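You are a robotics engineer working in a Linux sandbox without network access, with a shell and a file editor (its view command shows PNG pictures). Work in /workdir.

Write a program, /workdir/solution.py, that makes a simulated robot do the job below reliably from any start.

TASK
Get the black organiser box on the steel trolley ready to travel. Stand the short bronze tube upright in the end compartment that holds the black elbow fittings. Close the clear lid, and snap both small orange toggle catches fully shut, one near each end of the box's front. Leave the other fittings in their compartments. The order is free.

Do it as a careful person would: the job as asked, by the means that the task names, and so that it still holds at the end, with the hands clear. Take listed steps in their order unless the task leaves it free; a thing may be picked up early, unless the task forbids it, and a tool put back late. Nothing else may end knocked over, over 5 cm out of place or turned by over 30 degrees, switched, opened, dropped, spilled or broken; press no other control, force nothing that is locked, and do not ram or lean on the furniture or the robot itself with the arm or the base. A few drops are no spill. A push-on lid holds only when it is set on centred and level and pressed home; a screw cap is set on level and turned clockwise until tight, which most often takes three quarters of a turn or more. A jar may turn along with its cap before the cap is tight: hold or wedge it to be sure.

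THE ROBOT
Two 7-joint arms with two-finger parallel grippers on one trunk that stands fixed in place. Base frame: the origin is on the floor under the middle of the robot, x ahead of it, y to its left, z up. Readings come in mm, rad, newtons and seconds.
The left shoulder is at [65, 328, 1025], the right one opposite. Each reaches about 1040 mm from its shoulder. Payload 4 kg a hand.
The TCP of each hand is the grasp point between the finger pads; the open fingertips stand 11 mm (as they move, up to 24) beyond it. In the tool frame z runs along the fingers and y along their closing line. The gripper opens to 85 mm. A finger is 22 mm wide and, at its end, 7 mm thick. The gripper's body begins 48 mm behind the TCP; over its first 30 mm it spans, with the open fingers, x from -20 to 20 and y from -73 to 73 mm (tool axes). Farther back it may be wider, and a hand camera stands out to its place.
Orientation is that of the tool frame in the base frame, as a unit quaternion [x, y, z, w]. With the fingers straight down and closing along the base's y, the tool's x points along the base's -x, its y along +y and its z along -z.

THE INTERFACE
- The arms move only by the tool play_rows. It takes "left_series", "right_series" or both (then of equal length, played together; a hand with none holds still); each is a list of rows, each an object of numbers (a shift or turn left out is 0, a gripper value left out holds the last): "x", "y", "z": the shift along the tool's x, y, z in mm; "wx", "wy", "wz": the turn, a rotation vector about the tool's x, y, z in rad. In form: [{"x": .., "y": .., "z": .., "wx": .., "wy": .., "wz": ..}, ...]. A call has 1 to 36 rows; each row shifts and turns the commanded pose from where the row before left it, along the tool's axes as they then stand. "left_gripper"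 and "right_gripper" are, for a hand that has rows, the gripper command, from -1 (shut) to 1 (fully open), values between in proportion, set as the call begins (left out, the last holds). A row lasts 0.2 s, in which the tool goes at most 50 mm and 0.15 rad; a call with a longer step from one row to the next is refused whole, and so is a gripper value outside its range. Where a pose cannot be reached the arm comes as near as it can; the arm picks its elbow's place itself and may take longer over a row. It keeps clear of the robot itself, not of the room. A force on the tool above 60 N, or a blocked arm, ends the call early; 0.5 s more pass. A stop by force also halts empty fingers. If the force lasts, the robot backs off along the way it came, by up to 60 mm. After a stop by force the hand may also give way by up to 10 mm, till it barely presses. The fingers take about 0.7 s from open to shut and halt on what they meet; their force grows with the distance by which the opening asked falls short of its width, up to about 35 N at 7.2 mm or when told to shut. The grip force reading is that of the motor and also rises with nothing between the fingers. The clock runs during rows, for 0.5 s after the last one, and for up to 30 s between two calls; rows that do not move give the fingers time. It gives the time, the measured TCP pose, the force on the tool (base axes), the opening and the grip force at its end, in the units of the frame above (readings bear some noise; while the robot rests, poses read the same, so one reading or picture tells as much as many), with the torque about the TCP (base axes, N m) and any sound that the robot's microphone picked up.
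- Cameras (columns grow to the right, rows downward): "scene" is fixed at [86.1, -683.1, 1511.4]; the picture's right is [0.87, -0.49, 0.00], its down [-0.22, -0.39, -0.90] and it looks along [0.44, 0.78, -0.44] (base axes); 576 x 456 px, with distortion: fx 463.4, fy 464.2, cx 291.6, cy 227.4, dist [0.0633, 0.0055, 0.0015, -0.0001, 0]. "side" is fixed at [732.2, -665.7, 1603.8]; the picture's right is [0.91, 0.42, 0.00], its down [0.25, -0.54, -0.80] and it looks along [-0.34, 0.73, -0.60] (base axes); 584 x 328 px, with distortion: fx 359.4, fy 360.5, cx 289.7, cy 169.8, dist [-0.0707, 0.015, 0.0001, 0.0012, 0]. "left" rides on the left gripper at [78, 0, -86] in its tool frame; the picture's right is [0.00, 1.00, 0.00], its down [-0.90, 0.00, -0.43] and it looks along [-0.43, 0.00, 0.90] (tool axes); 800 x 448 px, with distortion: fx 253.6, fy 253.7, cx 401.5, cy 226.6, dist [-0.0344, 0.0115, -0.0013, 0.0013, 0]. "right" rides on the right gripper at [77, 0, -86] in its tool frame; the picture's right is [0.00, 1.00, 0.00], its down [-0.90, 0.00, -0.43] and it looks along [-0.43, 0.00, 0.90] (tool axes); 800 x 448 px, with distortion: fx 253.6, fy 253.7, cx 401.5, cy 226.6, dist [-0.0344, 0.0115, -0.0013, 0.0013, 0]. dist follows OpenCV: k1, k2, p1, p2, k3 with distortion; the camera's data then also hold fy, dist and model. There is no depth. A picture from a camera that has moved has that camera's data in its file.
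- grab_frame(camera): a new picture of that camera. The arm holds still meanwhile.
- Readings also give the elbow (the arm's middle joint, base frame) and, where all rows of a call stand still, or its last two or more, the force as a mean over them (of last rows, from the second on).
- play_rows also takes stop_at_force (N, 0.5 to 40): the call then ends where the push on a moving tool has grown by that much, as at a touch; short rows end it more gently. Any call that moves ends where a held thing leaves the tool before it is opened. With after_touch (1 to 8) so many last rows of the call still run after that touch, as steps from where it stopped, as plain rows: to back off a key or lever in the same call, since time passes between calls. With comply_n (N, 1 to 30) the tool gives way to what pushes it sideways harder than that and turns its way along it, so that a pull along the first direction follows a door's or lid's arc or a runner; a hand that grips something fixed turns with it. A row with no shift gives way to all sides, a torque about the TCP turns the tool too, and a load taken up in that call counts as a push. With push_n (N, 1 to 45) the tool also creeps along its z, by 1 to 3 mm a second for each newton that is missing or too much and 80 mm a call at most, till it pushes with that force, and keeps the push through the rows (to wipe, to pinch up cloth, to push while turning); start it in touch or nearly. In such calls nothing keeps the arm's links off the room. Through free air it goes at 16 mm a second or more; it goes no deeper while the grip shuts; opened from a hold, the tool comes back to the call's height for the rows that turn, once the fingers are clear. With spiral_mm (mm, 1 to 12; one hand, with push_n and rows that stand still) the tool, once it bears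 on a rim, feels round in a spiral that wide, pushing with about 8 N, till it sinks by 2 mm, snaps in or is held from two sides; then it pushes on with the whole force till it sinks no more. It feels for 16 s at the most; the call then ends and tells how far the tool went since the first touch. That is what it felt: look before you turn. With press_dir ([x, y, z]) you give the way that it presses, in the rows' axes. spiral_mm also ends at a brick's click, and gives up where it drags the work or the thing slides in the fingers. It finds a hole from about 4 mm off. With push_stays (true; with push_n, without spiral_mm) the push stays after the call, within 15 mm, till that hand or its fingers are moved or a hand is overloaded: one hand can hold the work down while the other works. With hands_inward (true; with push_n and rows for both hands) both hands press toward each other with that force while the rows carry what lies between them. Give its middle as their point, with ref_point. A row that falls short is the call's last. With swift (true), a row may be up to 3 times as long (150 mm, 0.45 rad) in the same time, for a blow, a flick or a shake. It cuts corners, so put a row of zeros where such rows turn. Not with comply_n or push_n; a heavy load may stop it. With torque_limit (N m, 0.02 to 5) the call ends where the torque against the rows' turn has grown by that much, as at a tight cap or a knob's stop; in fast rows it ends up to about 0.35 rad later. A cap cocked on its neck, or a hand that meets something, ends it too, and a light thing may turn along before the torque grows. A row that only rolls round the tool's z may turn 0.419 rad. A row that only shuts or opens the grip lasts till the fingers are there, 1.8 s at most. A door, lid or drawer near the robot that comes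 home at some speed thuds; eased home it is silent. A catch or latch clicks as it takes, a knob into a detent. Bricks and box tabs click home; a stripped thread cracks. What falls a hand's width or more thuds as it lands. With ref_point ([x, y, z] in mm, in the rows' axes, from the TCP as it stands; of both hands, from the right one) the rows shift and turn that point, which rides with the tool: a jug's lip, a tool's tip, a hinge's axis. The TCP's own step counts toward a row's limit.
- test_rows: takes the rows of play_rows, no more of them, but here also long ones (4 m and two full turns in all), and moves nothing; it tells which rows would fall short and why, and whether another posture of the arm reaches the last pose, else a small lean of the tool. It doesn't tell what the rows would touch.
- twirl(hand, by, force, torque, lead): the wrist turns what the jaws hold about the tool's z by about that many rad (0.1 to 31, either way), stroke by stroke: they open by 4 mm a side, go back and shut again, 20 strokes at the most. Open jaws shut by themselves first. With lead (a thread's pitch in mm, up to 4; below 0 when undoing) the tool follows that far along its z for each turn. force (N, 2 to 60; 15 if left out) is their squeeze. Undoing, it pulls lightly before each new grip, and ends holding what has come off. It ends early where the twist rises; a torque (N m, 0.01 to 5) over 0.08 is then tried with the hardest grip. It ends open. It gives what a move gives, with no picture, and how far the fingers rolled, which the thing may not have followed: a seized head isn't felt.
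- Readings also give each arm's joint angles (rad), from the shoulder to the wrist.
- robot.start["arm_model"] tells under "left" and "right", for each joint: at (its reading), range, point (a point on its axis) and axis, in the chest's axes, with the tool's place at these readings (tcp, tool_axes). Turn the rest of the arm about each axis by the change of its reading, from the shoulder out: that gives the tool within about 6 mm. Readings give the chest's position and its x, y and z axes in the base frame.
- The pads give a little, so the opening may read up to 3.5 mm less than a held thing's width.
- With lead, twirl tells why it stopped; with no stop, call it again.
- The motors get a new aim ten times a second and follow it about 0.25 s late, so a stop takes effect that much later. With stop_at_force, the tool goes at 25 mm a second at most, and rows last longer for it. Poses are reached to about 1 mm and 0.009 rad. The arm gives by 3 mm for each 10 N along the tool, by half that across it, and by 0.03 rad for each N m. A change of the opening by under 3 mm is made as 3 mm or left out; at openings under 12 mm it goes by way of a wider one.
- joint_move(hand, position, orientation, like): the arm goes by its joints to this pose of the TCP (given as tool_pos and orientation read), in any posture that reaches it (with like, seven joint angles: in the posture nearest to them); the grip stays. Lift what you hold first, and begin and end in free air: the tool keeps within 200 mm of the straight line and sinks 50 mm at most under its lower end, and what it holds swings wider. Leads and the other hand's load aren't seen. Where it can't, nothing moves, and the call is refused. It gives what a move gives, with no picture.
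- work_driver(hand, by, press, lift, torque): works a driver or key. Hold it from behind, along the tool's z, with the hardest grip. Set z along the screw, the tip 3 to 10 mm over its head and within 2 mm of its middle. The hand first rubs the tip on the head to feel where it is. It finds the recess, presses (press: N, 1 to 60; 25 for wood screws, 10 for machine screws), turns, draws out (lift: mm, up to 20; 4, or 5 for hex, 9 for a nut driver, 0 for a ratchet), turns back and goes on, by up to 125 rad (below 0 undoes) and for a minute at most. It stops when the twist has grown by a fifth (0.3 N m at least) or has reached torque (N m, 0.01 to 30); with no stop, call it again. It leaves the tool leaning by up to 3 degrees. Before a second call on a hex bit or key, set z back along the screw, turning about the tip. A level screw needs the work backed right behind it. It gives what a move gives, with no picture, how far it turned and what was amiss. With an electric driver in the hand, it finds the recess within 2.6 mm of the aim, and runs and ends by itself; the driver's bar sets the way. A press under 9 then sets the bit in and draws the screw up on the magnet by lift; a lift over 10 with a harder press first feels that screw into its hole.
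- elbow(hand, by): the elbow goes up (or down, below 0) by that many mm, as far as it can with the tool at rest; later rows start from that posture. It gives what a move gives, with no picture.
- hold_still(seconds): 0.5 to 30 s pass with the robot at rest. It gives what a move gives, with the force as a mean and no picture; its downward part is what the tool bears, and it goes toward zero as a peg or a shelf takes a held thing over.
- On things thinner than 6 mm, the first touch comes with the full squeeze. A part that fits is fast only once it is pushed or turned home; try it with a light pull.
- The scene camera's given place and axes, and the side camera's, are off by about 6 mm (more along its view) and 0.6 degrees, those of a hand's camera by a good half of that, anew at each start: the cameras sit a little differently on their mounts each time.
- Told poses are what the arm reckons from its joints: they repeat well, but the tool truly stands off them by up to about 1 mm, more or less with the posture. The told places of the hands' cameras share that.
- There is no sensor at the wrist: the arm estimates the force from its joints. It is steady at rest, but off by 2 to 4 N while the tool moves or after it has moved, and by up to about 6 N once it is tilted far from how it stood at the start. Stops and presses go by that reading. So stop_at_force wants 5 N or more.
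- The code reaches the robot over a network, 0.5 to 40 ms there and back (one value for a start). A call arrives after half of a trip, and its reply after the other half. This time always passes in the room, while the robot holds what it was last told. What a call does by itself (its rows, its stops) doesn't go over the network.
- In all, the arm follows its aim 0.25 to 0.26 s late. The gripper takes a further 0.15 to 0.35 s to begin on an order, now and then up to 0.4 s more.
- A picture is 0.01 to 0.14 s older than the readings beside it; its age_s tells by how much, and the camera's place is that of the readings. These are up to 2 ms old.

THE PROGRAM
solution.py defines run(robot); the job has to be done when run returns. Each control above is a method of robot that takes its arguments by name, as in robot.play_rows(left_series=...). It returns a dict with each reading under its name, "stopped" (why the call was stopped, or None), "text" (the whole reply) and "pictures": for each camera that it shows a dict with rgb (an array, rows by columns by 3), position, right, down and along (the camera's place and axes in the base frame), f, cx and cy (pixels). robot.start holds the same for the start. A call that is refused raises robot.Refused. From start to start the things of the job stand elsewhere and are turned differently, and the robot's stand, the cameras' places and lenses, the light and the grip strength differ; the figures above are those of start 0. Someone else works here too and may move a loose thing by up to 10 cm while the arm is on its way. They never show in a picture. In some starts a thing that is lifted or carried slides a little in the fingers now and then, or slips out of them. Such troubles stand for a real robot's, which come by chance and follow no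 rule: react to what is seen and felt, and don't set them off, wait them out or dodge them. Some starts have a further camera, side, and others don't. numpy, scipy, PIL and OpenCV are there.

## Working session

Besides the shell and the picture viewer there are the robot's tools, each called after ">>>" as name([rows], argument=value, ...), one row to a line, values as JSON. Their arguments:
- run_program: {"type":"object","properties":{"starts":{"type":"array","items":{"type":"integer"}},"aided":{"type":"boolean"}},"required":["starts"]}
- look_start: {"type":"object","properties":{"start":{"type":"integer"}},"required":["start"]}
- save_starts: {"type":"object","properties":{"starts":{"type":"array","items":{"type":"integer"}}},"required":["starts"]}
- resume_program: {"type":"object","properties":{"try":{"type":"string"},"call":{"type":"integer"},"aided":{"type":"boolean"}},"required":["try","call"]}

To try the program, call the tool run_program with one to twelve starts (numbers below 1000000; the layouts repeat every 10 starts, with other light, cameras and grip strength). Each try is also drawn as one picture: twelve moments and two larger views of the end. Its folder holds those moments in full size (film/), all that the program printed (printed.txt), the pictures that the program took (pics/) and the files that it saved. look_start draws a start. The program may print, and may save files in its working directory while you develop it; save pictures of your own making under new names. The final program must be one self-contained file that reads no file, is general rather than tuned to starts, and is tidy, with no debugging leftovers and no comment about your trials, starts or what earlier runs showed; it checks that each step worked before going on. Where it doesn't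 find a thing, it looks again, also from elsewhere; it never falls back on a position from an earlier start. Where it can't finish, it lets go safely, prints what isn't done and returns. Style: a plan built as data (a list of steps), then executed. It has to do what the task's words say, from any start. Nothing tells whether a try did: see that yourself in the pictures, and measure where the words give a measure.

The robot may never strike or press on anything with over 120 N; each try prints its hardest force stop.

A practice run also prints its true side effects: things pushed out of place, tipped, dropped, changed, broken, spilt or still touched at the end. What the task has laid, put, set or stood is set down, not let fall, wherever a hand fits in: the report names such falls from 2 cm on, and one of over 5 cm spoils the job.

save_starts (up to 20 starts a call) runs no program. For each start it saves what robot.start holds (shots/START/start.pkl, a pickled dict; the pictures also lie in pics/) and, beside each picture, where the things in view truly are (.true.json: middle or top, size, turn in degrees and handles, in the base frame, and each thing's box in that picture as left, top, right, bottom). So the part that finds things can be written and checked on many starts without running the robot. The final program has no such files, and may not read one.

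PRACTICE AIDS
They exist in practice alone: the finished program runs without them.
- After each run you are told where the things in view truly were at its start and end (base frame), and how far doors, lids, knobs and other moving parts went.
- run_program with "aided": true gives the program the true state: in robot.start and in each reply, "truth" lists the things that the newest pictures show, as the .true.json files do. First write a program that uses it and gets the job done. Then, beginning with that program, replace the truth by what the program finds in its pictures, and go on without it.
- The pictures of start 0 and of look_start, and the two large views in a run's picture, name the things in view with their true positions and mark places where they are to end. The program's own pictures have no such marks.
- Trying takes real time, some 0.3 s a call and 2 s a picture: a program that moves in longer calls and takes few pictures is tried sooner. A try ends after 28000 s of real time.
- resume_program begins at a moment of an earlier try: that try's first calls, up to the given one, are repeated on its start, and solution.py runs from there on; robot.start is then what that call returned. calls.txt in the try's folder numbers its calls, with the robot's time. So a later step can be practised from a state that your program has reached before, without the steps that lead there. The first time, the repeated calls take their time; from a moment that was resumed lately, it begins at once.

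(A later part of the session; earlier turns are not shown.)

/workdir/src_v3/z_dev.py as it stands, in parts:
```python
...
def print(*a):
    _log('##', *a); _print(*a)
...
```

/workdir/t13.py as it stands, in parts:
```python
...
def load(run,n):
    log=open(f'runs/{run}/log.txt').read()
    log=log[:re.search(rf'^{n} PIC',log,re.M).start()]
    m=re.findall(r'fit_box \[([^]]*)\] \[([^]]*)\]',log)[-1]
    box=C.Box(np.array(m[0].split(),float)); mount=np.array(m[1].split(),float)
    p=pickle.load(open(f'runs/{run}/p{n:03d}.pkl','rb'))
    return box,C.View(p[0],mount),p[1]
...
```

View /workdir/runs/018_start643/film.png

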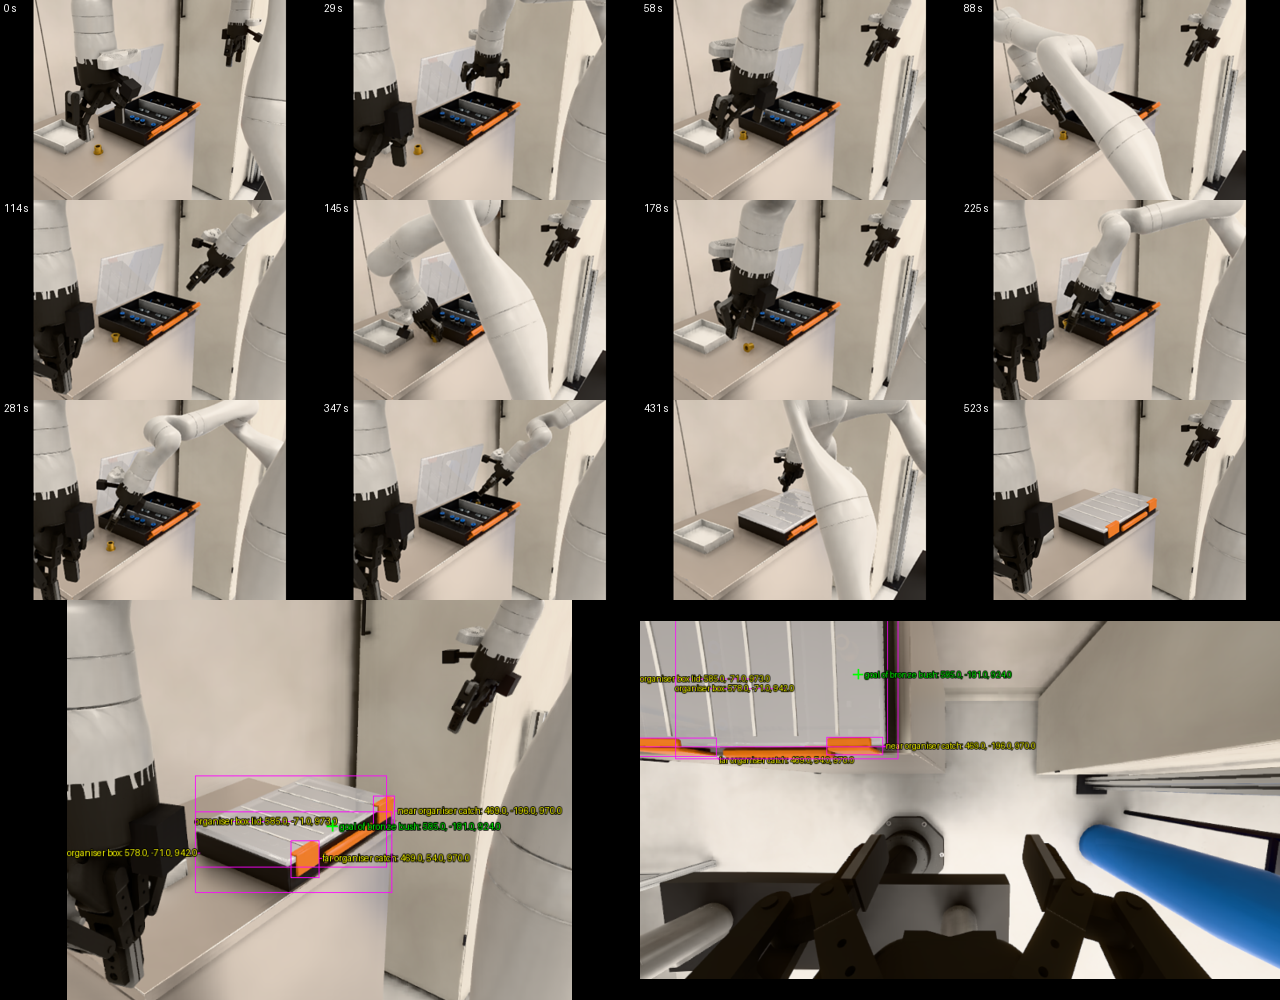

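View /workdir/pics/ends.png

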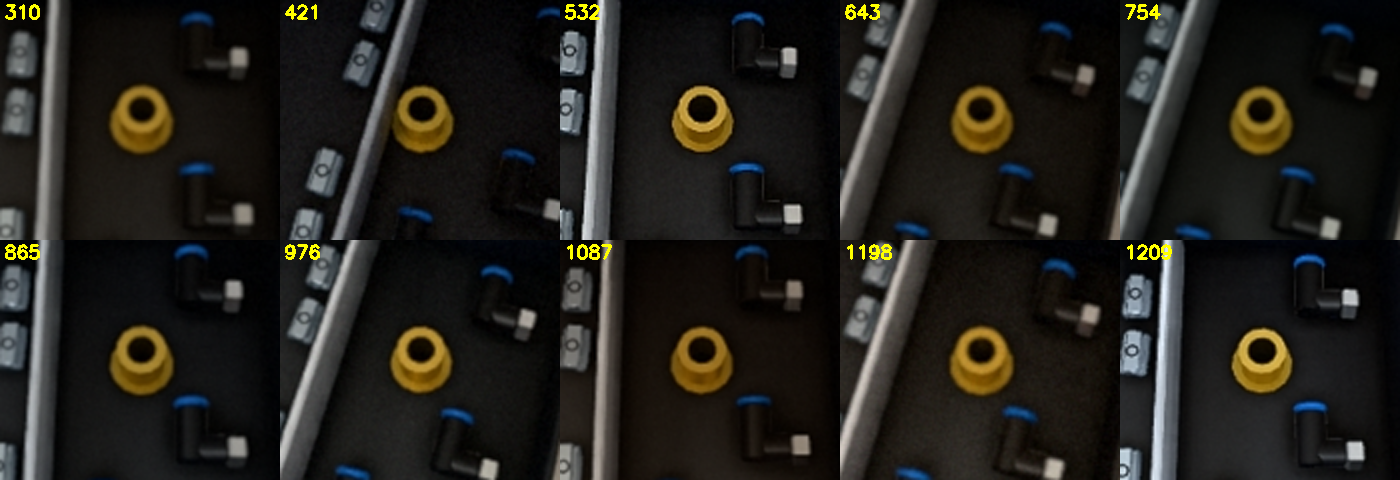

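View /workdir/pics/track.png

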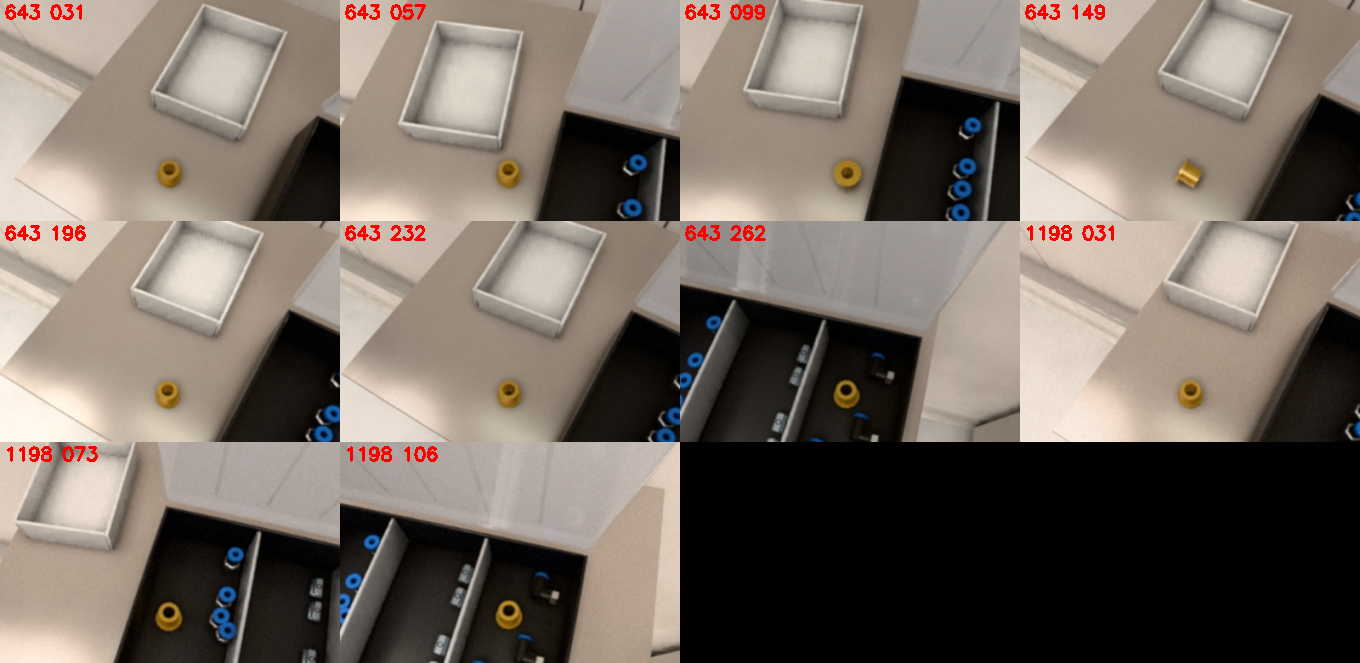

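```bash
cd /workdir; python - <<'EOF'
import glob, json, os
run='runs/018_start421'
for j in sorted(glob.glob(f'{run}/pics/*_right.json')):
    d=json.load(open(j)); print('  ',os.path.basename(j)[:3], d['position'], d['along'])
EOF
```

```text
   000 [297.1, -335.4, 1215.0] [0.4316, -0.0002, -0.9021]
   009 [405.1, -71.3, 1325.3] [0.1628, 0.0087, -0.9867]
   011 [469.2, -38.3, 1225.8] [0.0014, -0.0038, -1.0]
   014 [483.8, 76.9, 1225.0] [-0.0044, 0.0051, -1.0]
   016 [371.8, 30.9, 1169.6] [0.4079, -0.0438, -0.912]
   018 [389.0, 30.5, 1225.3] [0.165, -0.0243, -0.986]
   021 [387.4, 30.2, 1225.2] [0.1707, -0.0183, -0.9852]
   023 [432.2, 26.5, 1150.8] [-0.0088, 0.0013, -1.0]
   026 [457.5, -84.3, 1191.7] [0.0232, -0.0006, -0.9997]
   028 [457.6, 197.5, 1235.1] [0.1589, 0.0419, -0.9864]
   031 [466.2, 191.1, 1160.4] [0.2261, 0.0958, -0.9694]
   035 [515.9, 212.4, 1125.8] [0.235, 0.1052, -0.9663]
   042 [543.6, 241.4, 1094.1] [0.0052, 0.0791, -0.9968]
   045 [543.5, 240.7, 1063.5] [0.0114, 0.0863, -0.9962]
   052 [583.3, -92.0, 1128.6] [0.0823, -0.0045, -0.9966]
   062 [457.1, -83.3, 1192.1] [0.026, -0.0041, -0.9997]
   065 [518.2, -106.1, 1164.4] [0.2455, 0.0371, -0.9687]
   068 [571.7, -96.8, 1129.9] [0.2549, 0.0376, -0.9662]
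   081 [389.5, 29.9, 1226.5] [0.1659, -0.0154, -0.986]
   083 [432.5, 26.3, 1150.9] [-0.0072, 0.0006, -1.0]
   085 [455.4, -82.6, 1192.4] [0.0358, -0.0046, -0.9994]
   088 [458.0, 198.4, 1235.6] [0.1561, 0.0389, -0.987]
   090 [448.5, 23.0, 1203.0] [0.0771, -0.0056, -0.997]
   093 [505.1, -81.2, 1165.0] [0.251, 0.0387, -0.9673]
   097 [559.5, -67.1, 1129.0] [0.2548, 0.034, -0.9664]
   100 [457.4, -82.7, 1193.0] [0.0234, -0.0058, -0.9997]
   103 [507.4, -78.8, 1164.7] [0.2446, 0.0418, -0.9688]
   107 [560.2, -68.5, 1129.4] [0.2509, 0.0392, -0.9672]
   114 [388.1, 29.7, 1225.0] [0.1645, -0.0156, -0.9863]
   116 [431.9, 25.9, 1151.9] [-0.0062, -0.0012, -1.0]
   119 [450.2, 22.9, 1335.7] [0.2771, -0.0303, -0.9604]
   134 [388.3, 31.3, 1224.5] [0.1595, -0.0233, -0.9869]
   136 [430.8, 25.4, 1151.1] [-0.0024, 0.0022, -1.0]
   172 [388.4, 30.8, 1224.4] [0.1655, -0.0188, -0.9861]
   174 [433.6, 22.2, 1150.6] [-0.0126, 0.0016, -0.9999]
   201 [390.9, 27.0, 1225.5] [0.1606, -0.0177, -0.9869]
   203 [434.4, 24.5, 1151.5] [0.0002, 0.0025, -1.0]
```

```bash
cd /workdir; python - <<'EOF'
import numpy as np, cv2
from PIL import Image
t=[]
for n in (62,65,68,85,93,97):
    rgb=np.array(Image.open(f'runs/018_start421/pics/{n:03d}_right.png').convert('RGB'))[:260,180:620].copy()
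    cv2.putText(rgb,str(n),(4,18),0,0.6,(255,0,0),2); t.append(rgb)
Image.fromarray(np.vstack([np.hstack(t[:3]),np.hstack(t[3:])])).save('pics/a.png')
EOF
```

```text
(no output)
```

View /workdir/pics/a.png

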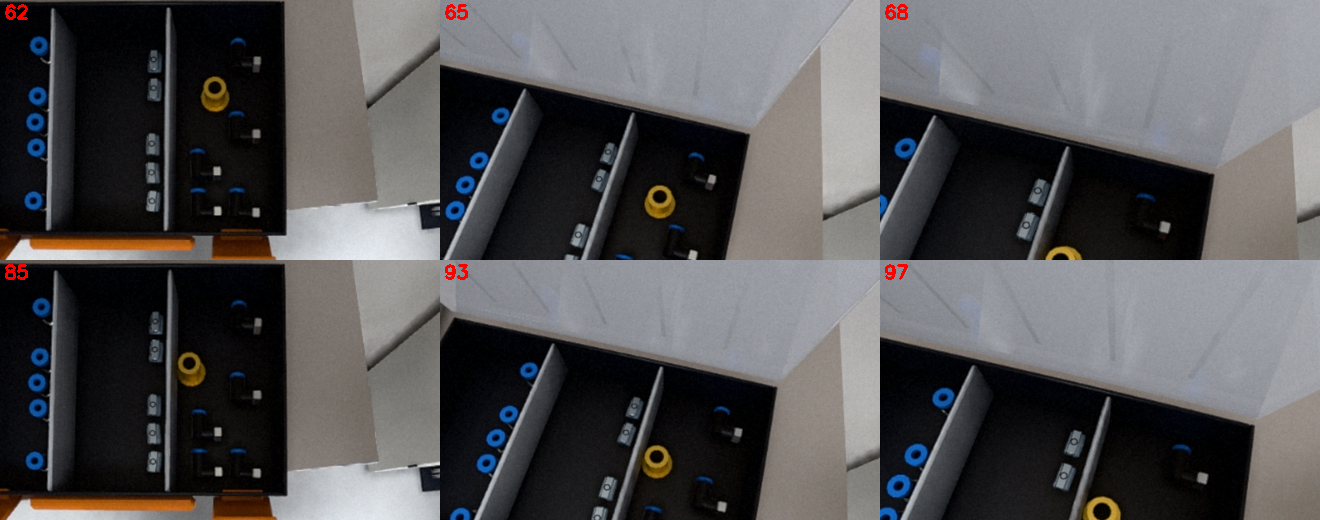

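```bash
cd /workdir; for r in runs/016_* runs/017_* runs/018_*; do cmp -s solution.py $r/solution.py || echo "differs $r"; done; echo checked; grep -nE "open\(|pickle|truth|\.load\(|imwrite|\.save\(" solution.py; echo "slips:"; grep -c "left the tool" runs/01[678]_*/printed.txt | grep -v ':0'; echo "moved:"; grep -lE "has been moved|no longer where" runs/01[678]_*/printed.txt; grep -l "Not done" runs/01[678]_*/printed.txt
```

```text
checked
slips:
runs/016_start103/printed.txt:1
runs/018_start1198/printed.txt:1
runs/018_start643/printed.txt:2
moved:
runs/016_start104/printed.txt
runs/017_start106/printed.txt
runs/018_start1209/printed.txt
runs/018_start421/printed.txt
runs/018_start643/printed.txt
runs/018_start865/printed.txt
```

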